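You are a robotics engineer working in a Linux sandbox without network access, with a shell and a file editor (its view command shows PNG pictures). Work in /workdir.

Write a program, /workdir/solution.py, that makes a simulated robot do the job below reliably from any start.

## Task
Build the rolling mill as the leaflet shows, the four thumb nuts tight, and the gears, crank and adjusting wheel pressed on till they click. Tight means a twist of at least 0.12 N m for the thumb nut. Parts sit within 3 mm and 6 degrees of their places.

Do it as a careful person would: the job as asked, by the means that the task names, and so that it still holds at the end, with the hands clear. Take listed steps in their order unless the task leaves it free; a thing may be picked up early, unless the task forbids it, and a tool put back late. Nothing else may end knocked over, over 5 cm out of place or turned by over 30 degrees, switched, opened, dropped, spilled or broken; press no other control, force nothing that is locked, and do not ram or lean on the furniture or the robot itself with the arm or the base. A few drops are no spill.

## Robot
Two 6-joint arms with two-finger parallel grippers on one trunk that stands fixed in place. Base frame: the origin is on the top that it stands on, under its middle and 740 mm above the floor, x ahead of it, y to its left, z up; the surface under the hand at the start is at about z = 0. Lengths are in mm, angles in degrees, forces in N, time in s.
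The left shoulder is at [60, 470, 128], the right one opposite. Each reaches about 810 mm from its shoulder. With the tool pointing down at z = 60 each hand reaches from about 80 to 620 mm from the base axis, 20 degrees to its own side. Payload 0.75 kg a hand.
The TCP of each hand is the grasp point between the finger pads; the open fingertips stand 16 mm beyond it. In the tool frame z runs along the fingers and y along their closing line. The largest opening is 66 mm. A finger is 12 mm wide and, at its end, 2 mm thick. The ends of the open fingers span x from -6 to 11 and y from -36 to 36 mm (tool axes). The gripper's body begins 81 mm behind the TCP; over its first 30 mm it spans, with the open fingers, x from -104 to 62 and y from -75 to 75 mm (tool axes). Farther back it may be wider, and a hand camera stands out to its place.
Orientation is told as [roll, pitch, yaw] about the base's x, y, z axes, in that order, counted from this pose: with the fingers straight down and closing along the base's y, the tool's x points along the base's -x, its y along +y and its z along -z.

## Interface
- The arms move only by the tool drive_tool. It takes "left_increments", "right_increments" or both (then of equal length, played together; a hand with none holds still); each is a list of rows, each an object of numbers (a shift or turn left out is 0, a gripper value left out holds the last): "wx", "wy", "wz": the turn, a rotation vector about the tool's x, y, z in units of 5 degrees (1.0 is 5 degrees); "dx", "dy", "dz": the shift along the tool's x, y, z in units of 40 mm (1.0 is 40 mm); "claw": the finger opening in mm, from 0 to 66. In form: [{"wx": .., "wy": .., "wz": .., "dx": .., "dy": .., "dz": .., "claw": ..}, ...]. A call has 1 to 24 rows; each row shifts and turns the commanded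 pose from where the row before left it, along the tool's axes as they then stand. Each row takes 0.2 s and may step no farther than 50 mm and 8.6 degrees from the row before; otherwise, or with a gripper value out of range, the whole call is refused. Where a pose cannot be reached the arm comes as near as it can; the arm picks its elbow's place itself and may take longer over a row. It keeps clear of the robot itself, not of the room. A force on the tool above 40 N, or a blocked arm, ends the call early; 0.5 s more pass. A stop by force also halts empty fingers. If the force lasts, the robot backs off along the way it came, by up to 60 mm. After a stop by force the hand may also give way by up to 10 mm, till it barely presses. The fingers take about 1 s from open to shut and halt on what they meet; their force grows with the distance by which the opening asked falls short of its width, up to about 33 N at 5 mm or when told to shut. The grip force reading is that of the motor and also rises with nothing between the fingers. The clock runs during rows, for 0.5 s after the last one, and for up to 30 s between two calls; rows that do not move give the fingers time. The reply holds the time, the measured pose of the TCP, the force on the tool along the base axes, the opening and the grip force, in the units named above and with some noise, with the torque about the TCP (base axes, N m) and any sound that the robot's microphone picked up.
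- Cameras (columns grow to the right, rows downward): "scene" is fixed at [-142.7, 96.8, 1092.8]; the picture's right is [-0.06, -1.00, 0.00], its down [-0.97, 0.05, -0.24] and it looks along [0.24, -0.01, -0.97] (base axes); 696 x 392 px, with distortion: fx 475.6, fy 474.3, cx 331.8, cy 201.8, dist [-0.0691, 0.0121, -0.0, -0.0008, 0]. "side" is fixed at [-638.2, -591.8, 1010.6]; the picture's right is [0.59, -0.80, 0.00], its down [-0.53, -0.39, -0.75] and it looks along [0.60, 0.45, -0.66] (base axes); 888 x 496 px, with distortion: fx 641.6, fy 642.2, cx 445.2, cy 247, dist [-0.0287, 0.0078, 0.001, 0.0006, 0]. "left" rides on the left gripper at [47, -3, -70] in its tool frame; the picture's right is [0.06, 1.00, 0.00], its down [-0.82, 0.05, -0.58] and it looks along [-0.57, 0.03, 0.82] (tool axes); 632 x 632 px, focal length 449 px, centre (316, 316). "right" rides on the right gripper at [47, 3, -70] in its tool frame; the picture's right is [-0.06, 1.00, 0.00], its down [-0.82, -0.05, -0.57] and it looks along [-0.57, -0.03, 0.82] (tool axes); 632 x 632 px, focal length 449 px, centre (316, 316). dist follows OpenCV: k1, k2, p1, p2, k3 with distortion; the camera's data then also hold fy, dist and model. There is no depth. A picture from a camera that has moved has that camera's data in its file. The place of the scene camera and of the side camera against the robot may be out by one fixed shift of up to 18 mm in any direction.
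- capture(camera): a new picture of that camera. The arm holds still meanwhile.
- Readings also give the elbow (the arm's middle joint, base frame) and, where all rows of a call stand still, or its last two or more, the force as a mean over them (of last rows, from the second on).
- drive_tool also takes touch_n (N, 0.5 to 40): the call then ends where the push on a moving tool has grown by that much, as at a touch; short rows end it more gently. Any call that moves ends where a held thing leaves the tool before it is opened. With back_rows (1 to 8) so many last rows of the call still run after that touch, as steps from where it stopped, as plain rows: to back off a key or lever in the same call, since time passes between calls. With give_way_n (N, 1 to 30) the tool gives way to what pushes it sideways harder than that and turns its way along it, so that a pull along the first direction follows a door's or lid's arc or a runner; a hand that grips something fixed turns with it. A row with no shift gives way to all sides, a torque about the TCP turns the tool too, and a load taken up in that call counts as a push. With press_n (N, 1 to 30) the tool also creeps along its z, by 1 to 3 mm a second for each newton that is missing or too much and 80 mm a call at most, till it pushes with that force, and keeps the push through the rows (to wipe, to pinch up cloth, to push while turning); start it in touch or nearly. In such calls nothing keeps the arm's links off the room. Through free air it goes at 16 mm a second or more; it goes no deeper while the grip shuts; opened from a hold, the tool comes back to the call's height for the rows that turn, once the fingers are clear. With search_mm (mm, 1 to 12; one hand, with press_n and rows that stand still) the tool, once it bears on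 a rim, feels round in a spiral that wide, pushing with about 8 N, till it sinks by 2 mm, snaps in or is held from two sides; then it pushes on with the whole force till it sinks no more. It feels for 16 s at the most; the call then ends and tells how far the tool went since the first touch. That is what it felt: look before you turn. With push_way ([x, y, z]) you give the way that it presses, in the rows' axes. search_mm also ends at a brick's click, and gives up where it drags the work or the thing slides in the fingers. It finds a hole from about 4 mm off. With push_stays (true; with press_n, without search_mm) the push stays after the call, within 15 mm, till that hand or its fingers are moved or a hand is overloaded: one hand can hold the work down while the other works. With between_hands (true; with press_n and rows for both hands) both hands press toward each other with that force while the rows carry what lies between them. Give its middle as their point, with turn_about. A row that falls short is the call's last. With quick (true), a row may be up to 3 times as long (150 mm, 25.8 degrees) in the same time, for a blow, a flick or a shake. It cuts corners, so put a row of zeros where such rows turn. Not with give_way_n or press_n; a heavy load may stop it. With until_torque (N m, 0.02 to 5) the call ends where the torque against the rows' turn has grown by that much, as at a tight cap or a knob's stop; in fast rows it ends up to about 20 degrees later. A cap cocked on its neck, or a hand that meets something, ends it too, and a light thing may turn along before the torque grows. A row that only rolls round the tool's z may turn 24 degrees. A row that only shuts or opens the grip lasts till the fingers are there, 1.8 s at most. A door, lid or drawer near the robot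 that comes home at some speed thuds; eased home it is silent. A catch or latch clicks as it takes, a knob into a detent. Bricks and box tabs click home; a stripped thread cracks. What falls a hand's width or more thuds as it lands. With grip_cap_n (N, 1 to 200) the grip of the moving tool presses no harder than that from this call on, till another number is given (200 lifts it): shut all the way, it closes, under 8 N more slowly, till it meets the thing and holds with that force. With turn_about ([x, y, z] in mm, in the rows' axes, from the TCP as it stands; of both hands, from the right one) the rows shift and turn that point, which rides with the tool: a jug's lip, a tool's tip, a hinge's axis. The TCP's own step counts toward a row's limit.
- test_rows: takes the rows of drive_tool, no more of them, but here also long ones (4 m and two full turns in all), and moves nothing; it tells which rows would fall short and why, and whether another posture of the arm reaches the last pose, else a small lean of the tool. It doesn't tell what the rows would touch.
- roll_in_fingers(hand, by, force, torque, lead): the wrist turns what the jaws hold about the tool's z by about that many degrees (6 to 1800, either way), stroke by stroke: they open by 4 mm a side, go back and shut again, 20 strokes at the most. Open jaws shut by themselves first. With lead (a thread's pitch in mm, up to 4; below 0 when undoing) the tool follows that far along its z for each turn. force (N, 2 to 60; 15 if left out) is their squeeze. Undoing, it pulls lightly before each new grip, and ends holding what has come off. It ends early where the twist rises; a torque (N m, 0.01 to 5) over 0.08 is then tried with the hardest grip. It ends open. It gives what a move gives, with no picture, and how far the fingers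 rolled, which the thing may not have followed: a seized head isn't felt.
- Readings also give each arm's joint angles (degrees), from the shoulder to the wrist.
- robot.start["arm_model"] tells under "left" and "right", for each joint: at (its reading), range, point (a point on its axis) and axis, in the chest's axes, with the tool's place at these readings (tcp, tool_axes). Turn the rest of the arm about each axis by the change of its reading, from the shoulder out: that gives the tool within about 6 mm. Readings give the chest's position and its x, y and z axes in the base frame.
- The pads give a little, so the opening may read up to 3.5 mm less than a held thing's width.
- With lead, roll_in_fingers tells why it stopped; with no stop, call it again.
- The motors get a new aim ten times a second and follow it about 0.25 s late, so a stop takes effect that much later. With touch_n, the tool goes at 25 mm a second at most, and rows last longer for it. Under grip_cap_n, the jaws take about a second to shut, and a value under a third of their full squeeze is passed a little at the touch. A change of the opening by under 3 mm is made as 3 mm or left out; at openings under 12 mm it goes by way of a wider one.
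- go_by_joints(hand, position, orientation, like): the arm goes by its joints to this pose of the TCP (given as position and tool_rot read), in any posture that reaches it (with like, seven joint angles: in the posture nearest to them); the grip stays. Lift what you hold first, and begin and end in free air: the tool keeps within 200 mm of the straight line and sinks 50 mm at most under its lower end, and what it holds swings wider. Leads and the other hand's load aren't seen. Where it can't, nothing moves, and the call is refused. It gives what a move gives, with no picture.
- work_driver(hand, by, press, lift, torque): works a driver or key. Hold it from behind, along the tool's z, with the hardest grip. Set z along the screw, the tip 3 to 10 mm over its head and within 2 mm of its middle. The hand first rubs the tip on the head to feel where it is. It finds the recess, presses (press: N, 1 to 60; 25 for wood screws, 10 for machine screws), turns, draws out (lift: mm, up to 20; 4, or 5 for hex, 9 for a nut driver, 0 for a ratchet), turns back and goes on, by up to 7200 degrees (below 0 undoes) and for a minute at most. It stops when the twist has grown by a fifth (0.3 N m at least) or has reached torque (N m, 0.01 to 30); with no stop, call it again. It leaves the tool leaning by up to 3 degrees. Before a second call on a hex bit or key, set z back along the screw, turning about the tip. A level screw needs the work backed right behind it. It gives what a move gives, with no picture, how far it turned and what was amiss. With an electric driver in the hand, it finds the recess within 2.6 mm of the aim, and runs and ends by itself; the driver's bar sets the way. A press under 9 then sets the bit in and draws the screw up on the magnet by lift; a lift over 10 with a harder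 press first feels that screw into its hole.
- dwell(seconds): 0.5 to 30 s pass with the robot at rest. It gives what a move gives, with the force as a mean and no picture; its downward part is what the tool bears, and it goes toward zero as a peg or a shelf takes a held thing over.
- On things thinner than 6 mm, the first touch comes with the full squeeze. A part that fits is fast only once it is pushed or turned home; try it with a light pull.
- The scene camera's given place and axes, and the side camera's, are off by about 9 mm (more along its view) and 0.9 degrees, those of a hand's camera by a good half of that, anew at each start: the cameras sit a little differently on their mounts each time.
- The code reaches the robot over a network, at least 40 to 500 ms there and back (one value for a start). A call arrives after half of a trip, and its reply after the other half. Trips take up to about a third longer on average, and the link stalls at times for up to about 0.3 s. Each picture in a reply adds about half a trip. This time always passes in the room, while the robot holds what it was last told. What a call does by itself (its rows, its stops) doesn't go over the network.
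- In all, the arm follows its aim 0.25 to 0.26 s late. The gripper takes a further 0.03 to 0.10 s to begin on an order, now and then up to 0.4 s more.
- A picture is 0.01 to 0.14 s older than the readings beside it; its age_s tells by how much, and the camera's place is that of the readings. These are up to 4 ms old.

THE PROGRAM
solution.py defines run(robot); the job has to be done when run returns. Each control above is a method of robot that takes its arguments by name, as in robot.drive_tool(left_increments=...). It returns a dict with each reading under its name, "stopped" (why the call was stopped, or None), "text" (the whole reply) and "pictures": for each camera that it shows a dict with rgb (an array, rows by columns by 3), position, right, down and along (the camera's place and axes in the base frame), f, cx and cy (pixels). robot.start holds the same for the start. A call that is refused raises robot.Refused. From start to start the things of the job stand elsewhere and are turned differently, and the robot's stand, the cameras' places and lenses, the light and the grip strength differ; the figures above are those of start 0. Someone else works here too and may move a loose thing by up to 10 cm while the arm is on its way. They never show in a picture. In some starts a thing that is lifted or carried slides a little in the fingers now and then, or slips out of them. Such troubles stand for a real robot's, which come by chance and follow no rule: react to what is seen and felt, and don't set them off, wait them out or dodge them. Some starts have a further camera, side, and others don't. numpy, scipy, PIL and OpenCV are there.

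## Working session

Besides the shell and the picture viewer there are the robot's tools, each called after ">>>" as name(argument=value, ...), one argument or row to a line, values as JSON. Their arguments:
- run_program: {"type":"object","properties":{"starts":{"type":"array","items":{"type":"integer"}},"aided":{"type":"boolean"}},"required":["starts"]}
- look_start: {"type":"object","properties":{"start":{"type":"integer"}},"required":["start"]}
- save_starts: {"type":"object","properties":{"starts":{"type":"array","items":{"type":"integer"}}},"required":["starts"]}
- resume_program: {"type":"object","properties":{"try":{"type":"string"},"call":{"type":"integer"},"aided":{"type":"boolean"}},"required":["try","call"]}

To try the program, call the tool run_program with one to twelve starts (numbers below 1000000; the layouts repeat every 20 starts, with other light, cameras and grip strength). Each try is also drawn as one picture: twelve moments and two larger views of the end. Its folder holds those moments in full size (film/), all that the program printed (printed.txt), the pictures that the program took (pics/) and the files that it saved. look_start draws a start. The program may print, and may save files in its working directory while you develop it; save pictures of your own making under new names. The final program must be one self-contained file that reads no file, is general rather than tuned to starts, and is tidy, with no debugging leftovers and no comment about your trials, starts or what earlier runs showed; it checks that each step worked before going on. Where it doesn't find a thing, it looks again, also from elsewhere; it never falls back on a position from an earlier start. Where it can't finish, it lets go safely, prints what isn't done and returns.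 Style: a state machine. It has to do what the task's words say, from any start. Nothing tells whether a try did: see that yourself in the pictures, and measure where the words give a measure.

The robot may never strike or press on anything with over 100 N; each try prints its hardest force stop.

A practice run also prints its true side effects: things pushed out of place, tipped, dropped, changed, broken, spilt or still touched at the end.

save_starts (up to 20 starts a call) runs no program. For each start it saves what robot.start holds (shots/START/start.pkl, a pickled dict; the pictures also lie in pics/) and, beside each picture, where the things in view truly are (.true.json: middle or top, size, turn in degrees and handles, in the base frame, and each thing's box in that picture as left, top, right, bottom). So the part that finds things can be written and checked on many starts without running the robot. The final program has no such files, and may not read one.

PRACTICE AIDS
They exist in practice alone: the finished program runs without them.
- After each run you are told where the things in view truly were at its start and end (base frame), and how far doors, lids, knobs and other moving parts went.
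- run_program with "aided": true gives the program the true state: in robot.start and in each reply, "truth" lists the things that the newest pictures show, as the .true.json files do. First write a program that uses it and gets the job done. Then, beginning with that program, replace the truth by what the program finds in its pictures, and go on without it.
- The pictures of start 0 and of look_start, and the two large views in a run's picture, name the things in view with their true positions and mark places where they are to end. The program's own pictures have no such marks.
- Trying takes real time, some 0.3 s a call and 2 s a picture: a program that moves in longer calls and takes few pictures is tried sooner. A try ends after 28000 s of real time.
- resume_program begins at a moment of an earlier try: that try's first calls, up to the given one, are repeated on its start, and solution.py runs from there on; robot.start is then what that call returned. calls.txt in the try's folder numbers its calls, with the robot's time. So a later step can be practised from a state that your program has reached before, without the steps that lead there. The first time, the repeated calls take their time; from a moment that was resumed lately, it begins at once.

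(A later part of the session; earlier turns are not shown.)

```bash
cd /workdir; ls; wc -l src/*; cat src/60_hand*
```

```text
dev
pics
runs
shots
solution.py
src
src_030
src_031
src_033
src_035
start0
    18 src/00_head.py
    90 src/10_geometry.py
   149 src/20_shape.py
   186 src/30_parts.py
   235 src/40_view.py
   100 src/45_fallen.py
    86 src/50_belief.py
    74 src/55_joints.py
   276 src/60_hand.py
   323 src/70_bench.py
   127 src/80_steps.py
   503 src/90_machine.py
  2167 total
# ---------------------------------------------------------------- one arm with its gripper and camera

LENS = shift(47, 0, -70) @ turn(Y, -35.1) @ turn(Z, 90)
LENS_SKEW = 3.43
MOUNT_DOUBT = spread(4, 4, 7, 0.5, 0.5, 0.5)
SLACK_DOUBT = spread(0.5, 0.5, 0.5, 0.12, 0.12, 0.12)
FINGERTIP, PAD = 17.0, 3.0
# A finger's corners: far side at the root, both ends of the tip, and the outer edge that faces the camera.
FINGER = np.array([(-23.6, 6.2, -44), (-1.1, -0.1, 17.6), (7.6, -0.1, 17.6), (8.7, 1.9, 17.6), (15, 15.8, -14)])
# Balls (middle and radius) that cover a finger's wide root, and the gripper's body with its camera.
ROOT = np.array([(x, radius, z, radius) for far, z, radius in ((-8, -30, 11), (-11, -55, 16), (-15, -76, 20)) for x in (far, 7)])
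BODY = np.array([(x, y, -98, 20) for x in (-18, 8) for y in range(-58, 59, 29)]
                + [(0, 0, -135, 40), (0, 0, -170, 38), (0, 0, -205, 45), (-55, 0, -118, 26), (-88, 0, -118, 30),
                   (49, 0, -72, 14)])
HAND_WEIGHT = 4.6
HELD_UP, BLOCKED = 12.0, 18.0  # N
FAR_SHORT = 16.0
LEAST_PLAY = np.array([0.23, 0.12, 0.1, 0.08, 0.1, 0.25])


class Setback(Exception):
    """A step did not go as planned."""


def finger_corners(width):
    return [(FINGER + [0, width / 2, 0]) * [1, side, 1] for side in (-1, 1)]


class Hand:
    """Moves an arm so that its true pose, not just its command, gets where it is wanted."""

    def __init__(self, robot, side, belief):
        self.robot, self.side = robot, side
        sign = 1 if side == "right" else -1
        self.joints = Joints(belief, sign)
        self.tool = Node(belief, self.joints, np.eye(4), SLACK_DOUBT)
        self.camera = Node(belief, self.tool, turn(Z, sign * LENS_SKEW) @ LENS, MOUNT_DOUBT)
        self.held = None
        self.heard = ""
        self.mounted = False
        self.note(robot.start)
        self.last_look = self.joints.read
        # A joint is commanded beyond where it is wanted: by its sag, by the `slack` of its friction, by a learned `lead`.
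        self.slack, self.lead = np.zeros(6), np.zeros(6)
        self.rest()

    def note(self, reply):
        """Takes in the readings of a reply."""
        angles = np.delete(reply[self.side + "_joint angles"], 2)
        pose = shift(*reply[self.side + "_position"])
        pose[:3, :3] = Rotation.from_euler("xyz", reply[self.side + "_tool_rot"], degrees=True).as_matrix()
        self.joints.read = self.refined(angles, pose @ DOWNWARD)
        self.width = reply[self.side + "_grip_width"]
        self.felt = np.array(reply[self.side + "_wrist_force"])
        self.twist = -np.array(reply[self.side + "_wrist_torque"]) @ (pose @ DOWNWARD)[:3, 2]
        self.listen(reply)
        return reply

    def listen(self, reply):
        self.heard += "".join(line for line in reply["text"].splitlines() if "heard" in line)

    @property
    def clicked(self):
        return "snap" in self.heard or "click" in self.heard

    def refined(self, angles, pose):
        """Joint readings, made as fine as the reading of the tool's pose."""
        now = self.joints.place(angles)
        scale = np.array([1, 1, 1, 2, 2, 2])
        rates = scale[:, None] * (carried(inverse(now)) @ self.joints.screws(angles))
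        return angles + np.linalg.solve(rates.T @ rates + 0.02 * np.eye(6), rates.T @ (scale * to_twist(inverse(now) @ pose)))

    def posture(self, pose, like=None):
        """The readings at which the tool truly has a pose; None where it can't get there."""
        target = pose @ inverse(self.tool.local)
        angles = self.joints.solve(target, False)
        if angles is None:
            return None
        if like is not None:
            angles = self.joints.nearest(target, like)
        elif abs(angles[3]) > 90:
            angles = self.joints.solve(target, True)
        angles = angles - self.joints.local
        free = np.all((angles > JOINT_RANGE[0] + 3) & (angles < JOINT_RANGE[1] - 3)) and angles[2] > 22
        return angles if free else None

    def pose_at(self, posture):
        return self.joints.place(posture + self.joints.local) @ self.tool.local

    def hull(self, width=None):
        """Balls (middle and radius, in the tool's axes) that cover the hand and what it holds."""
        width, points = self.width if width is None else width, []
        roots = [(ROOT + [0, width / 2, 0, 0]) * [1, side, 1, 1] for side in (-1, 1)]
        for corners in finger_corners(width):
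            points += [np.linspace(corners[a], corners[b], 6) for a, b in ((1, 0), (3, 4))]
        if self.held is not None:
            edges = self.held.kind.shape.table[:, :3]
            points.append(apply(self.held.local, edges[::len(edges) // 40]))
        points = np.vstack(points)
        return np.vstack([BODY, *roots, np.column_stack([points, np.ones(len(points))])])

    def sag(self, posture):
        weight = 0 if self.held is None else self.held.kind.weight
        return self.joints.yielding(posture, -HAND_WEIGHT * Z, 100) + self.joints.yielding(posture, -weight * Z - self.force)

    def play(self, posture):
        """How far each joint's command may stray before the joint follows it."""
        return LEAST_PLAY + 0.6 * np.abs(self.joints.yielding(posture, -HAND_WEIGHT * Z, 100))

    def rest(self):
        """Where the command is no longer known, takes it to be the one that holds the arm as it stands."""
        self.wanted, self.force, self.adrift = self.joints.read, np.zeros(3), True
        self.aim = self.joints.place(self.wanted - self.sag(self.wanted) + self.slack + self.lead)

    def resume(self):
        """Lifts the arm a little by an order that is not relative, so that its command is known again."""
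        angles = self.posture(raised(self.tool.pose, 8), self.joints.read)
        if angles is None:
            angles = self.joints.read
        slack = np.clip(angles - self.joints.read, -self.play(angles), self.play(angles))
        command = angles - self.sag(angles) + slack
        aim = self.joints.place(command)
        orientation = Rotation.from_matrix((aim @ DOWNWARD)[:3, :3]).as_euler("xyz", degrees=True)
        with contextlib.suppress(self.robot.Refused):
            self.note(self.robot.go_by_joints(hand=self.side, position=aim[:3, 3].tolist(),
                                              orientation=orientation.tolist(), like=np.insert(command, 2, 0).tolist()))
            self.aim, self.wanted, self.slack, self.lead, self.adrift = aim, angles, slack, np.zeros(6), False
            self.catch_up()

    def send(self, rows, **options):
        """Plays rows, and tells why they were cut short, if they were."""
        for first in range(0, len(rows), 24):
            reply = self.note(self.robot.drive_tool(**{self.side + "_increments": rows[first:first + 24]}, **options))
            if reply["stopped"] or "out of reach" in reply["text"]:
                self.rest()
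                return reply["stopped"] or "out of reach"
        return None

    def drive(self, rows):
        stop = self.send(rows)
        if stop:
            raise Setback(f"the {self.side} arm was stopped: {stop}")

    @property
    def rolled(self):
        return self.joints.sign * self.joints.read[5]

    def roll(self, angle, pace, **options):
        """Rolls the hand round what is between its pads, so many degrees a row."""
        count = int(abs(angle) / pace) + 1
        stop = self.send([{"wz": float(angle) / count / 5}] * count, turn_about=[PAD, 0, 0], **options)
        self.rest()
        return stop

    def rows_to(self, posture):
        """The rows that command the arm on to a posture."""
        self.wanted = posture
        aim = self.joints.place(posture - self.sag(posture) + self.slack + self.lead)
        gap, angle = apart(self.aim, aim)
        count = int(max(gap / 49, angle / 8.4)) + 1
        rows = []
        for pose in [between(self.aim, aim, (k + 1) / count) for k in range(count)]:
            twist = to_twist(inverse(self.aim) @ pose) / [40, 40, 40, 5, 5, 5]
            rows.append(dict(zip(("dx", "dy", "dz", "wx", "wy", "wz"), twist.tolist())))
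            self.aim = pose
        return rows

    def steer(self, postures, claw=None, learn=1.0):
        """Plays a path, and learns a share of how far the joints trail at its end."""
        rows = []
        for posture in postures:
            play = self.play(posture)
            self.slack = np.clip(self.slack + 2 * (posture - self.wanted), -play, play)
            rows += self.rows_to(posture)
        if claw is not None:
            rows[0]["claw"] = float(claw)
        self.drive(rows + [{}])
        if learn and apart(self.pose_at(self.wanted), self.tool.pose)[0] > FAR_SHORT:
            raise self.blocked()
        self.catch_up(learn)

    def blocked(self):
        self.relax()
        return Setback(f"something is in the {self.side} hand's way")

    def settle(self):
        """Waits for the hand, which drifts on unread for a while after the wrist has been nearly straight."""
        self.note(self.robot.dwell(seconds=3.5))
        self.catch_up()

    def catch_up(self, share=1.0):
        trail = share * (self.wanted - self.joints.read)
        self.lead, self.wanted = np.clip(self.lead + trail, -4, 4), self.wanted - trail

    def glide(self, goal, step=15, learn=1.0):
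        """Goes straight to a pose."""
        start = self.pose_at(self.wanted)
        gap, angle = apart(start, goal)
        count = int(max(gap / step, angle / 6)) + 1
        postures = [self.wanted]
        for k in range(count):
            postures.append(self.posture(between(start, goal, (k + 1) / count), postures[-1]))
            if postures[-1] is None:
                raise Setback(f"a pose is out of the {self.side} arm's reach")
        self.steer(postures[1:], learn=learn)

    def creep(self, goals):
        """Steps through poses in free air.  The joints stick at rest, so only a steady advance homes in on a line."""
        for goal in goals:
            self.glide(goal, learn=0.6)
            if -self.felt @ goal[:3, 2] > BLOCKED:
                raise self.blocked()

    def feed(self, goal, way):
        """Goes to a pose along a direction, in touch with a guide, till it is there or held up."""
        left = (goal - self.pose_at(self.wanted))[:3, 3] @ way
        for step in itertools.chain((2.5, 2.5, 5), itertools.repeat(12)):
            left -= np.clip(left - 1, 2.5, step)
            self.glide(shift(*-left * way) @ goal, step=4, learn=0)
            if -self.felt @ way > HELD_UP or (goal - self.tool.pose)[:3, 3] @ way < 1 or left < -9:
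                return

    def bear(self, force, posture=None):
        """Presses with a force, in a posture or else where it has got to."""
        before, rows = self.force, []
        for self.force in np.linspace(before, force, 4)[1:]:
            rows += self.rows_to(self.joints.read if posture is None else posture)
        self.drive(rows + [{}, {}])

    def relax(self):
        self.bear(np.zeros(3))

    def grip(self, width):
        self.drive([{"claw": float(width)}, {}])

    def photo(self):
        """A picture of this hand's camera, and the joint readings that go with it."""
        reply = self.robot.capture(camera=self.side)
        self.listen(reply)
        picture = reply["pictures"][self.side]
        pose = shift(*picture["position"])
        pose[:3, :3] = Rotation.from_matrix(np.column_stack([picture[way] for way in ("right", "down", "along")])).as_matrix()
        self.joints.read = self.refined(self.joints.read, pose @ inverse(turn(Z, self.joints.sign * LENS_SKEW) @ LENS))
        return picture, self.joints.read

    def view(self, picture, read):
        """A picture as a view from where the camera is believed to have been, with the fingers masked."""
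        kept = np.exp(-np.abs(read - self.last_look).sum() / 80)
        self.joints.read = self.last_look = read
        self.tool.local = from_twist(kept * to_twist(self.tool.local))
        self.tool.fade(kept, (1 - kept ** 2) * SLACK_DOUBT)
        view = View(picture, self.camera.pose)
        for corners, side in zip(finger_corners(self.width), (-1, 1)):
            outline = view.project(apply(self.tool.pose, np.vstack([corners, corners[-1] + [0, side * 80, 0]])))
            below = [[outline[-1, 0], 1500], outline[0] + 3 * (outline[0] - outline[1])]
            polygon = np.vstack([outline, below]).astype(np.int32)
            cv2.fillPoly(view.blind, [polygon], 1)
            cv2.polylines(view.blind, [polygon], True, 1, 9)
        return view

    def find_mount(self, picture):
        """Learns from the outline of the open fingers how the camera sits on the gripper."""
        fingers = Shape(2.0)
        for corners in finger_corners(self.width):
            for a, b in ((0, 1), (1, 2), (3, 4)):
                fingers.line(corners[a], corners[b])
        view = View(picture, self.camera.pose)
        _, known, noise = self.tool.belief.relation(self.camera, self.tool)
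        starts = [self.tool.pose @ shift(*offset) for offset in itertools.product((-9, 0, 9), repeat=3)]
        rough = max((view.locate(fingers, start, 0.5 * (known + noise)) for start in starts), key=lambda fit: fit.score)
        fit = view.fit(fingers, self.tool.pose, known + noise, rough.pose, (1.5, 1, 1, 0.8))
        self.mounted = fit.score > 0.68
        if self.mounted:
            self.tool.belief.learn(self.camera, self.tool, fit)
```

```bash
cd /workdir; cat src/70_bench*
```

```text
# ---------------------------------------------------------------- the bench: looking and getting about

RESTING_DOUBT = spread(4, 4, 0.4, 0.15, 0.15, 6)
STRAY_DOUBT = spread(4, 4, 3, 1.5, 1.5, 6)
PUSHED_DOUBT = spread(7, 7, 0, 0, 0, 7)
MARGIN = 14.0
ELBOW_ROOM = 552.0
DETOURS = (0, 35), (0, 80), (0, 140), (50, 20), (60, 90), (130, 60), (130, 140)
WORK_AREA = (-100, -440), (440, 440)
CLEARINGS = (330, -440), (390, -430), (450, -430)  # free bench for the right hand, mirrored for the left
LOOKOUTS = [np.array([x, y, 10.0]) for x in (90, 260) for y in (-330, -150, 150, 330)]
STOCK = {BEARING: 2, SPACER: 2, PRESSURE: 2, YOKE: 1, CRANK: 1, NUT: 4, WHEEL: 1, GEAR: 2, GROOVED: 1, PLAIN: 1}
TRAYS = {"left": (BEARING, SPACER, PRESSURE, YOKE), "right": (CRANK, NUT, WHEEL, GEAR, GROOVED, PLAIN)}
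TRAY_RIMS = {YOKE: tray_shape(-94, 94, -212, 45), CRANK: tray_shape(-54, 174, -90, 227)}  # in a packed part's axes
USUAL_HEADINGS = range(-114, -65, 6)


def fixtures():
    """The robot's mast and arm bases, and the room that is left to the leaflet and the walls."""
    mast, bases, room = Shape(), Shape(), Shape()
    mast.rods += [(2, np.array([5.0, 0, 0]), 55, 55), (2, np.array([0.0, 0, 55]), 70, 42)]
    mast.rods += [(2, np.array([-0.25 * (z - 125), 0, z]), 50, 34) for z in range(125, 500, 50)]
    for y in (-470, 470):
        bases.rods += [(2, np.array([60.0, y, 0]), 25, 100), (2, np.array([60.0, y, 25]), 140, 60)]
    for z in range(0, 250, 25):
        room.solid((330 + 0.42 * z, -230, z), (480, 300, z + 25))
    room.solid((-200, 575, 0), (700, 700, 900))
    room.solid((580, -700, 0), (700, 700, 900))
    return mast, bases, room


def viewpoint(target, distance, bearing, tilt=0.0):
    """The tool's pose from which the camera sees `target` just beyond the fingertips, looking toward `bearing`."""
    sight = apply(LENS, distance * unit(np.array([0, -0.2, 1])))
    return shift(*target) @ turn(Z, bearing) @ turn(Y, -tilt) @ DOWNWARD @ shift(*-sight)


class Bench:
    """The things on the bench, and the two hands that look at them and move among them."""

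    def __init__(self, robot):
        self.belief = Belief()
        self.hands = {side: Hand(robot, side, self.belief) for side in ("left", "right")}
        self.fixtures = fixtures()
        self.frame, self.frame_moved = None, False
        self.things, self.trays = [], {}
        self.last_lost, self.tumbled, self.nut_axis = None, False, Z

    def view(self, hand, shot=None):
        return hand.view(*(shot or hand.photo()))

    def stage(self, view, hand, but=None):
        """Tells a view where its camera is now believed to be, and what stands in the way."""
        view.pose = hand.camera.pose
        view.standing = self.solids([but])

    def solids(self, but=()):
        return [(thing.kind.shape, thing.pose) for thing in self.things if thing not in but] + list(self.trays.items())

    def sight(self, view, hand, thing, stray=None):
        """Finds a thing near where it is expected and learns from it; None if the view doesn't show that place.

        With the doubt `stray`, it is also sought where it may have got to by a push or a slip.
        """
        self.stage(view, hand, thing)
        _, known, noise = self.belief.relation(hand.camera, thing)
        doubt = known + noise + spread(0.3, 0.3, 0.3, 0.1, 0.1, 0.1)
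        fit = view.locate(thing.kind.shape, thing.pose, doubt)
        if fit.seen < 100:
            return None
        if stray is not None:
            other = view.locate(thing.kind.shape, thing.pose, doubt + stray)
            if other.seen > 100 and other.score > max(fit.score + 2.6 / np.sqrt(other.seen), thing.kind.least - 0.1):
                thing.fade(1.0, stray)
                fit = other
        found = bool(fit.score > thing.kind.least - (0.25 if thing is hand.held else 0.12))
        if found:
            self.belief.learn(hand.camera, thing, fit)
        return found

    def sight_mill(self, view, hand):
        """Learns from the frame and from what is built into it."""
        found = [self.sight(view, hand, self.frame, 0.3 * PUSHED_DOUBT)] * 2
        found += [self.sight(view, hand, thing) for thing in self.things if thing.built_in]
        self.frame_moved = found.count(False) > found.count(True)
        if self.frame_moved:
            raise Setback("the mill is not where it was")

    def inspect(self, hand, thing, stray):
        """Whether a thing on the mill is found, from where the hand is or else from another side."""
        target = thing.pose[:3, 3]
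        for swing in (None, 0, 50, -50):
            shot = hand.photo() if swing is None else self.look_from(hand, target, 210, self.bearing(hand, target) + swing, 10)
            if shot is not None:
                view = self.view(hand, shot)
                self.sight_mill(view, hand)
                if self.sight(view, hand, thing, stray):
                    return True
        return False

    def discover(self, view, hand, kinds, level, headings, doubt):
        """Admits the parts that a view shows and that are still missing, each as the kind that fits it best."""
        self.stage(view, hand)
        found = []
        for kind in filter(self.missing, kinds):
            angles = [angle for angle in headings if angle < min(headings) + max(kind.period, 1)]
            for pose in view.search(kind, *WORK_AREA, level, angles, 3 + 2 * STOCK[kind]):
                rates = carried(inverse(pose)) @ self.belief.rates(hand.camera)
                fit = view.locate(kind.shape, pose, doubt + rates @ self.belief.doubt @ rates.T)
                if fit.seen > 120 and view.bears_out(kind, fit):
                    found.append((kind, fit))
        taken = self.solids()
        for kind, fit in sorted(found, key=lambda entry: -entry[1].score * entry[1].seen ** 0.1):
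            core = apply(fit.pose, kind.shape.core)
            if all(shape.distance(apply(inverse(pose), core)).min() > 0 for shape, pose in taken):
                taken.append((kind.shape, fit.pose))
                if self.missing(kind):
                    self.things.append(Thing(self.belief, kind))
                    self.place(hand, self.things[-1], fit, level, doubt)

    def place(self, hand, thing, fit, level, doubt):
        """Takes a thing to rest on a level, where a fit has it."""
        pose = shift(*fit.pose[:2, 3], level + thing.kind.rest) @ turn(Z, heading(fit.pose))
        thing.attach(None, pose, doubt + spread(30, 30, 0, 0, 0, 0))
        self.belief.learn(hand.camera, thing, fit)

    def forget(self, thing):
        """Counts a part as missing; unless it stood on the bench, it may have tumbled."""
        if thing in self.things:
            self.things.remove(thing)
            self.last_lost = np.r_[thing.pose[:2, 3], 10]
            self.tumbled |= thing.fallen or thing.parent is not None
            self.nut_axis = thing.pose[:3, 2] if thing.kind is NUT else self.nut_axis

    def loose(self, kind):
        return [thing for thing in self.things if thing.kind is kind and not thing.built_in]

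    def missing(self, kind):
        return STOCK[kind] - sum(thing.kind is kind for thing in self.things)

    def clearances(self, hand, postures, hull, but=None):
        """For each posture, how far a hull stays from each obstacle."""
        chains = [hand.joints.chain(posture + hand.joints.local) for posture in postures]
        points, radii = np.array([apply(chain[-1], hull[:, :3]) for chain in chains]), hull[:, 3]
        columns = [[ELBOW_ROOM - chain[2][1, 3] for chain in chains], np.min(points[..., 2] - radii, axis=1) - TRAY_FLOOR]
        for shape, pose in [(shape, np.eye(4)) for shape in self.fixtures] + self.solids([hand.held, but]):
            columns.append(np.min(shape.distance(apply(inverse(pose), points)) - radii, axis=1))
        return np.column_stack(columns)

    def crowding(self, hand, pose, hull=None, but=None):
        """How badly a pose falls short of keeping clear of everything; infinite if it can't be reached."""
        posture = hand.posture(pose)
        if posture is None:
            return np.inf
        gaps = self.clearances(hand, [posture], hand.hull() if hull is None else hull, but)
        return np.sum(np.maximum(MARGIN - gaps, 0) ** 2)

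    def roomiest(self, hand, poses, claw=None):
        """The first of some poses that keeps clear, else the least crowded."""
        return min(poses, key=lambda pose: self.crowding(hand, pose, hand.hull(claw)))

    def route(self, hand, goal, claw=None):
        """Postures from here to a pose, along the shortest of many detours that keeps clear."""
        first, last, hull = hand.wanted, hand.posture(goal), hand.hull(claw)
        if last is None:
            raise Setback(f"a pose is out of the {hand.side} arm's reach")
        needed = np.minimum(self.clearances(hand, [first, last], hull).min(axis=0) - 1, MARGIN)
        stops = [first]
        for share, (ahead, up) in itertools.product((0, 0.15, 0.35, 0.6, 0.85, 1), DETOURS):
            posture = first + share * (last - first)
            stops.append(hand.posture(shift(ahead, 0, up) @ hand.pose_at(posture), posture))
        stops = [posture for posture in stops if posture is not None] + [last]
        poses, end = [hand.pose_at(posture) for posture in stops], len(stops) - 1

        @functools.cache
        def leg(a, b):
            gap, angle = apart(poses[a], poses[b])
            count = int(max(gap / 24, angle / 7, np.abs(stops[b] - stops[a]).max() / 7)) + 1
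            path = list(np.linspace(stops[a], stops[b], count + 1)[1:])
            return np.maximum(needed - self.clearances(hand, path, hull).min(axis=0), 0).sum(), path

        ways = [list(zip((0, *via), (*via, end))) for count in range(3) for via in itertools.combinations(range(1, end), count)]
        ways.sort(key=lambda way: sum(np.linalg.norm((poses[a] - poses[b])[:3, 3]) + 10 for a, b in way))
        way = next((way for way in ways if all(leg(a, b)[0] == 0 for a, b in way)), None)
        way = way or min(ways, key=lambda way: sum(leg(a, b)[0] for a, b in way))
        return [posture for a, b in way for posture in leg(a, b)[1]]

    def travel(self, hand, goal, claw=None):
        if hand.adrift:
            hand.resume()
        path = self.route(hand, goal, claw)
        hand.steer(path, claw)
        if min(abs(posture[4]) for posture in path) < 30:
            hand.settle()

    def bearing(self, hand, target):
        return np.degrees(np.arctan2(*(target - hand.joints.shoulder)[1::-1]))

    def park(self, hand):
        self.travel(hand, shift(310, -400 * hand.joints.sign, 230) @ DOWNWARD)

    def look_from(self, hand, target, distance, bearing, tilt=0.0):
        """A picture of a place from a given side; None where the hand can't go."""
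        pose = viewpoint(target, distance, bearing, tilt)
        if self.crowding(hand, pose) > 0:
            return None
        self.travel(hand, pose)
        return hand.photo()

    def find_frame(self, view, hand):
        """Finds the frame in a view of an arm whose errors are still unknown."""
        self.stage(view, hand, self.frame)
        fits = []
        for pose in view.search(PLINTH, (30, -140), (330, 170), 0, range(-180, 0, 6), 6):
            rates = carried(inverse(pose)) @ self.belief.rates(hand.camera)
            doubt = RESTING_DOUBT + rates @ self.belief.doubt @ rates.T
            rough = view.fit(PLINTH.shape, pose, doubt, blurs=(10, 8, 6, 5, 4, 3, 2, 2))
            fits.append(view.fit(FRAME.shape, pose, doubt, rough.pose, blurs=(6, 5, 4, 3, 2, 1.5, 1, 1, 0.8)))
        best = max(fits, key=lambda fit: fit.score, default=None)
        if best is None or best.score < 0.5 or best.seen < 600:
            return False
        if self.frame is None:
            self.frame, self.frame_moved = Thing(self.belief, FRAME), True
            self.things.append(self.frame)
        if self.frame_moved:
            self.place(hand, self.frame, best, 0, spread(0, 0, 0.3, 0.1, 0.1, 20))
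        else:
            self.belief.learn(hand.camera, self.frame, best)
        self.frame_moved = False
        return True

    def calibrate(self, hand):
        """Looks at the frame from several sides, which tells its place and the arm's errors."""
        target, sightings = np.array([165.0, 25, 50]), 0
        for distance, swing, tilt in ((310, 0, 0), (280, 0, 25), (250, -35, -10), (250, 35, -10), (230, -75, 0),
                                      (230, 75, 0), (200, 0, 12)):
            shot = self.look_from(hand, target, distance, self.bearing(hand, target) + swing, tilt)
            if shot is None:
                continue
            if not hand.mounted and hand.held is None:
                hand.find_mount(shot[0])
            view = self.view(hand, shot)
            if (sightings and self.sight(view, hand, self.frame)) or self.find_frame(view, hand):
                target, sightings = apply(self.frame.pose, 65 * Z), sightings + 1
        if sightings < 3:
            raise Setback(f"the {hand.side} camera does not find the frame")

    def take_stock(self, hand):
        """Looks over a hand's tray till its parts are all found."""
        side = -hand.joints.sign
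        for x, bearing in ((100, 0), (190, 0), (200, -35 * side), (90, -60 * side)):
            shot = self.look_from(hand, np.array([x, 235 * side, 15]), 270, bearing, -22)
            if shot is None:
                continue
            view = self.view(hand, shot)
            for thing in self.things:
                self.sight(view, hand, thing)
            self.discover(view, hand, TRAYS[hand.side], TRAY_FLOOR, USUAL_HEADINGS, RESTING_DOUBT)
            self.find_trays(view)
            if not any(map(self.missing, TRAYS[hand.side])):
                break

    def find_trays(self, view):
        """Admits each tray whose rim a view shows round the parts that are packed in it."""
        for kind, shape in TRAY_RIMS.items():
            for part in self.loose(kind) if shape not in self.trays else ():
                fit = view.fit(shape, raised(part.pose, -TRAY_FLOOR), spread(1.5, 1.5, 0.3, 0.1, 0.1, 0.7))
                if fit.seen > 800 and fit.score > 0.4:
                    self.trays[shape] = fit.pose

    def lookouts(self):
        """Places to look for missing parts, beginning where the last one went missing."""
        if self.last_lost is None:
            return LOOKOUTS
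        return sorted(LOOKOUTS + [self.last_lost], key=lambda spot: np.linalg.norm(spot - self.last_lost))

    def overlook(self, hand, spot, sides, distances, tilt):
        """A view of a spot from the first of some sides that is free, with the known things brought up to date."""
        for swing, distance in itertools.product(sides, distances):
            shot = self.look_from(hand, spot, distance, self.bearing(hand, spot) + swing, tilt)
            if shot is not None:
                view = self.view(hand, shot)
                for thing in list(self.things):
                    knocked = self.tumbled and thing is not self.frame and not thing.built_in
                    found = self.sight(view, hand, thing, thing.lying(PUSHED_DOUBT) if knocked else None)
                    if found is False and knocked and tilt < 0:
                        self.forget(thing)
                self.stage(view, hand)
                return view
        return None

    def look_for_strays(self, hand, spot, attempt):
        """Looks for missing parts round a spot, however they are turned, from a side that changes with each attempt."""
        view = self.overlook(hand, spot, np.roll([0, 40, -40, 80, -80], 1 - max(attempt, 1)), (270, 330), -22)
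        if view is not None and not self.tumbled:
            self.discover(view, hand, STOCK, TRAY_FLOOR / 2, range(-180, 180, 6), STRAY_DOUBT)
        if view is not None and (self.tumbled or attempt > 1):
            view.mute()
            for kind in filter(self.missing, STOCK):
                fits = refine(view, kind, rummage(view, kind, spot, 150, 60))
                for pose in distinct(kind, [fit.pose for fit in fits if fit.score > kind.least - 0.05], 3, 1):
                    view.standing = self.solids()
                    if self.missing(kind) and possible(view, kind, pose):
                        self.examine(view, hand, kind, pose)

    def examine(self, first, hand, kind, guess):
        """Looks from several sides at what may be a fallen part, and admits it as it lies in all the views.

        A nut's two ends look alike, so it is taken to point as it last did.
        """
        spot, views, poses = apply(guess, kind.shape.middle), [first], [guess] + flipped(kind, guess)
        for sides in ((-75, -45, -110), (0, 15, -15), (75, 45, 110)):
            view = self.overlook(hand, spot, sides, (190, 230, 280), 8)
            if view is not None:
                view.mute()
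                fits = refine(view, kind, poses + rummage(view, kind, spot, 24, 15))
                views, poses = [view] + views, poses + distinct(kind, [fit.pose for fit in fits], 3, 3)
        fits = max((agree(views[::-1], kind, pose) for pose in poses), key=lambda fits: sum(fit.merit for fit in fits))
        if fits and np.average([fit.score for fit in fits], weights=[fit.seen for fit in fits]) > kind.least:
            part, pose = Thing(self.belief, kind), tidied(kind, fits[-1].pose)
            part.attach(None, pose @ NUT_OVER if kind is NUT and pose[:3, 2] @ self.nut_axis < 0 else pose, 2 * BETWEEN_VIEWS)
            part.fallen = True
            self.things.append(part)
```

```bash
cd /workdir; cat src/80_steps*; cat src/55_joints.py
```

```text
# ---------------------------------------------------------------- the leaflet

@dataclasses.dataclass
class Grip:
    """The tool's pose in a part's axes, the part's width there, and whether it serves only to set the part upright."""
    pose: np.ndarray
    width: float
    righting: bool = False


@dataclasses.dataclass
class Hold:
    """How a kind of part is gripped: its width, the fingertips' height on it, and the tool's possible turns."""
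    width: float
    tip: float
    bearings: tuple = (0,)
    pitches: tuple = (0,)

    def grips(self):
        """The tool's poses in the part's axes."""
        return [shift(z=self.tip + 4.2 * abs(np.sin(np.radians(pitch)))) @ turn(Z, bearing) @ turn(Y, pitch)
                @ DOWNWARD @ shift(-PAD, 0, -FINGERTIP) for bearing, pitch in itertools.product(self.bearings, self.pitches)]


HOLDS = {BEARING: Hold(18, 4, (90, -90)), SPACER: Hold(18, 16.5, (90, -90)), PRESSURE: Hold(18, 12, (90, -90)),
         YOKE: Hold(30, 2, (0, 180)), PLAIN: Hold(32, -5, (180,)), GROOVED: Hold(32, -5, (180,)), NUT: Hold(21, 2.5),
         GEAR: Hold(32, 1.3, pitches=(14, 20, 27, 34)), CRANK: Hold(HUB_WIDTH, 3, (180, 162, 198), (14, 20, 27, 34)),
         WHEEL: Hold(44, 13, pitches=(0, -12, -22, 12, 22))}


def round_nips(middle, width):
    return [(shift(*middle) @ turn(Z, angle), width) for angle in range(0, 180, 15)]


def block_nips(height):
    return [(shift(z=height / 2), 60)] + [(shift(0, y, height / 2) @ way, width) for y in (-13, 13)
                                          for way, width in ((turn(Z, 90), 18), (turn(X, 90), height))]


# The places at which the fingers can take a part that has fallen over: they close along y, on so wide a piece.
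NIPS = {BEARING: block_nips(20), SPACER: block_nips(33), PRESSURE: block_nips(21),
        YOKE: [(shift(x, 0, 6), width) for x, width in ((-40, 60), (0, 30), (40, 60))],
        PLAIN: [(shift(), 32)], GROOVED: [(shift(), 32)], NUT: round_nips((0, 0, 7), 21) + [(shift(z=7) @ turn(X, 90), 14)],
        GEAR: round_nips((0, 0, 5), 32), WHEEL: round_nips((0, 0, 18), 44) + round_nips((0, 0, 6), 20),
        CRANK: round_nips((0, 0, 7), HUB_WIDTH) + round_nips((46.8, 0, 30), 15.6)}


def righting_grips(kind, pose):
    """The grips on a fallen part that come from above."""
    for (nip, width), pitch, roll in itertools.product(NIPS[kind], range(0, 360, 12), (0, 180)):
        grip = nip @ turn(Y, pitch) @ turn(Z, roll) @ shift(-PAD, 0, 3 - FINGERTIP)
        if tilt_of(pose @ grip) > 128:
            yield Grip(grip, width, True)


def best_rest(kind, grip):
    """The most upright pose on the origin in which a grip can set a part down, and how much work that leaves."""
    options = []
    for pitch in range(-46, 39, 6):
        pose = kind.shape.grounded(turn(Y, pitch) @ DOWNWARD @ inverse(grip))
        tilt, height = tilt_of(pose), apply(pose, kind.shape.middle)[2]
        tips = apply(pose @ grip, FINGER[1:3])[:, 2].min()
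        options.append((700 * round(tilt / 90) + 0.4 * wrapped(tilt, 90) ** 2 + 12 * height + 40 * min(tips - 1, 0) ** 2
                        + 0.02 * pitch ** 2, pose))
    return min(options, key=lambda option: option[0])


def toppled(kind, pose):
    """The pose into which a part tips when it is let go: with its steepest axis upright."""
    axis = max([*pose[:3, :3].T, *-pose[:3, :3].T], key=lambda axis: axis[2])
    return kind.shape.grounded(from_twist(np.r_[0, 0, 0, np.degrees(cross(axis, Z))]) @ pose)


def rise(tool):
    """The most upward way that runs between the fingers."""
    return unit(Z - tool[2, 1] * tool[:3, 1])


@dataclasses.dataclass(eq=False)
class Step:
    """A part goes along its own -z to a seat in the frame's axes, where it is laid, screwed, pressed or handed over.

    It is guided over the last `stroke` of that way, is clear of everything at `reach`, and is let
    go `early` where the fingers have no room to go on.
    """
    kind: Kind
    side: str
    seat: np.ndarray
    stroke: float
    reach: float
    early: float = 0.0
    manner: str = "lay"


def over_posts(kind, x, level, early=0.0):
    return Step(kind, "left", shift(x, 0, level), POST_TOP - level, POST_TOP - level, early)


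def into_bearings(kind, level):
    return Step(kind, "right", shift(z=level), 16, POST_TOP + 16 - level)


def onto_thread(x, y):
    return Step(NUT, "right" if x > 0 else "left", shift(x, y, NUT_SEAT), POST_TOP - NUT_SEAT, 15, manner="screw")


def onto_shaft(kind, start, tip, level):
    return Step(kind, "right", shift(start, 0, level) @ turn(Y, 90), tip - start, tip - start, manner="press")


def handover(side):
    """Rests a nut on the yoke, where both hands reach it."""
    return Step(NUT, side, shift(25, 0, YOKE_TOP), 0, 22, manner="rest")


def leaflet():
    return [over_posts(BEARING, 40, 50), over_posts(BEARING, -40, 50), into_bearings(PLAIN, LOWER_AXIS),
            over_posts(SPACER, 40, 70, 1.0), over_posts(SPACER, -40, 70, 1.0), into_bearings(GROOVED, UPPER_AXIS),
            over_posts(PRESSURE, 40, 103, 4.5), over_posts(PRESSURE, -40, 103, 4.5), over_posts(YOKE, 0, 124),
            *(onto_thread(x, y) for x, y in POSTS),
            onto_shaft(GEAR, 51, 81.5, LOWER_AXIS), onto_shaft(GEAR, 51, 64.7, UPPER_AXIS),
            onto_shaft(CRANK, 65, 81.5, LOWER_AXIS), Step(WHEEL, "right", shift(z=144), 12, 12, manner="press")]


def alike(kind):
    """The turns about its z that are all one to a round part; any other part is built in as it was packed."""
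    return [turn(Z, angle) for angle in range(0, 360, 360 if kind.period >= 180 else int(kind.period) or 15)]
# ---------------------------------------------------------------- the arms' kinematics
# A posture is the six angles waist, shoulder, elbow, forearm roll, wrist pitch and wrist roll.

UPPER_ARM = np.array([59.55, 0, 300.0])
FOREARM, HAND_LENGTH = 300.0, 199.7
JOINT_RANGE = np.array([[-175, -104, 2, -175, -105, -175], [175, 70, 178, 175, 126, 175]])
STIFFNESS = np.array([0.75, 2.4, 2.4, 0.2, 0.65, 0.2])  # N m a degree
DOWNWARD = turn(Y, 180)


class Joints(Node):
    """An arm's joints: their readings, and the offsets by which the true angles differ from them."""

    def __init__(self, belief, sign):
        super().__init__(belief, None, np.zeros(6), spread(*[2.5] * 6))
        self.sign = sign
        self.shoulder = np.array([60, -470 * sign, 128.0])
        self.axes = [sign * Z, Y, Y, sign * X, Y, sign * X]
        self.read = np.zeros(6)

    def chain(self, angles):
        """The pose of each joint's link, and last the tool's."""
        links = [shift(*self.shoulder), np.eye(4), shift(*UPPER_ARM) @ turn(Y, -90), shift(FOREARM), np.eye(4), np.eye(4)]
        poses = [np.eye(4)]
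        for link, axis, angle in zip(links, self.axes, angles):
            poses.append(poses[-1] @ link @ turn(axis, angle))
        return poses[1:] + [poses[-1] @ shift(HAND_LENGTH) @ turn(Y, 90)]

    def place(self, angles):
        return self.chain(angles)[-1]

    def solve(self, pose, wrist_up):
        """The angles that put the tool at a pose, with the wrist bent down or up; None beyond reach."""
        wrist = apply(pose, -HAND_LENGTH * Z) - self.shoulder
        out, span, upper = np.hypot(*wrist[:2]), np.linalg.norm(wrist), np.linalg.norm(UPPER_ARM)
        cosine = (upper ** 2 + span ** 2 - FOREARM ** 2) / (2 * upper * span)
        if abs(cosine) > 1:
            return None
        lean = np.arctan2(out, wrist[2]) - np.arccos(cosine)
        waist, shoulder, slope = np.degrees([
            np.arctan2(wrist[1], wrist[0]), lean - np.arctan2(UPPER_ARM[0], UPPER_ARM[2]),
            np.arctan2(upper * np.cos(lean) - wrist[2], out - upper * np.sin(lean))])
        rest = turn(Y, -slope) @ turn(Z, -waist) @ pose @ turn(Y, -90)
        bend = -1 if wrist_up else 1
        roll, pitch, spin = np.degrees([
            np.arctan2(bend * rest[1, 0], -bend * rest[2, 0]), bend * np.arccos(np.clip(rest[0, 0], -1, 1)),
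            np.arctan2(bend * rest[0, 1], bend * rest[0, 2])])
        return np.array([self.sign * waist, shoulder, slope - shoulder + 90, self.sign * roll, pitch, self.sign * spin])

    def nearest(self, pose, like):
        """Of the angles that put the tool at a pose, those nearest to `like`; None beyond reach."""
        both = [self.solve(pose, wrist_up) for wrist_up in (False, True)]
        return None if both[0] is None else min(both, key=lambda angles: np.abs(angles - like).sum())

    def screws(self, angles):
        """The twist in the base frame that one degree of each joint gives the tool."""
        return np.column_stack([carried(link) @ np.r_[0, 0, 0, axis] for link, axis in zip(self.chain(angles), self.axes)])

    def yielding(self, angles, force, behind=0.0):
        """By how much the joints give way to a force that acts so far behind the TCP."""
        point = apply(self.place(angles), -behind * Z)
        return np.r_[np.degrees(force), cross(point, force)] @ self.screws(angles) / 1000 / STIFFNESS

    @property
    def pose(self):
        return self.place(self.read + self.local)

    def own_rates(self):
        return self.screws(self.read + self.local)

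    def nudge(self, twist):
        self.local = self.local + twist
```

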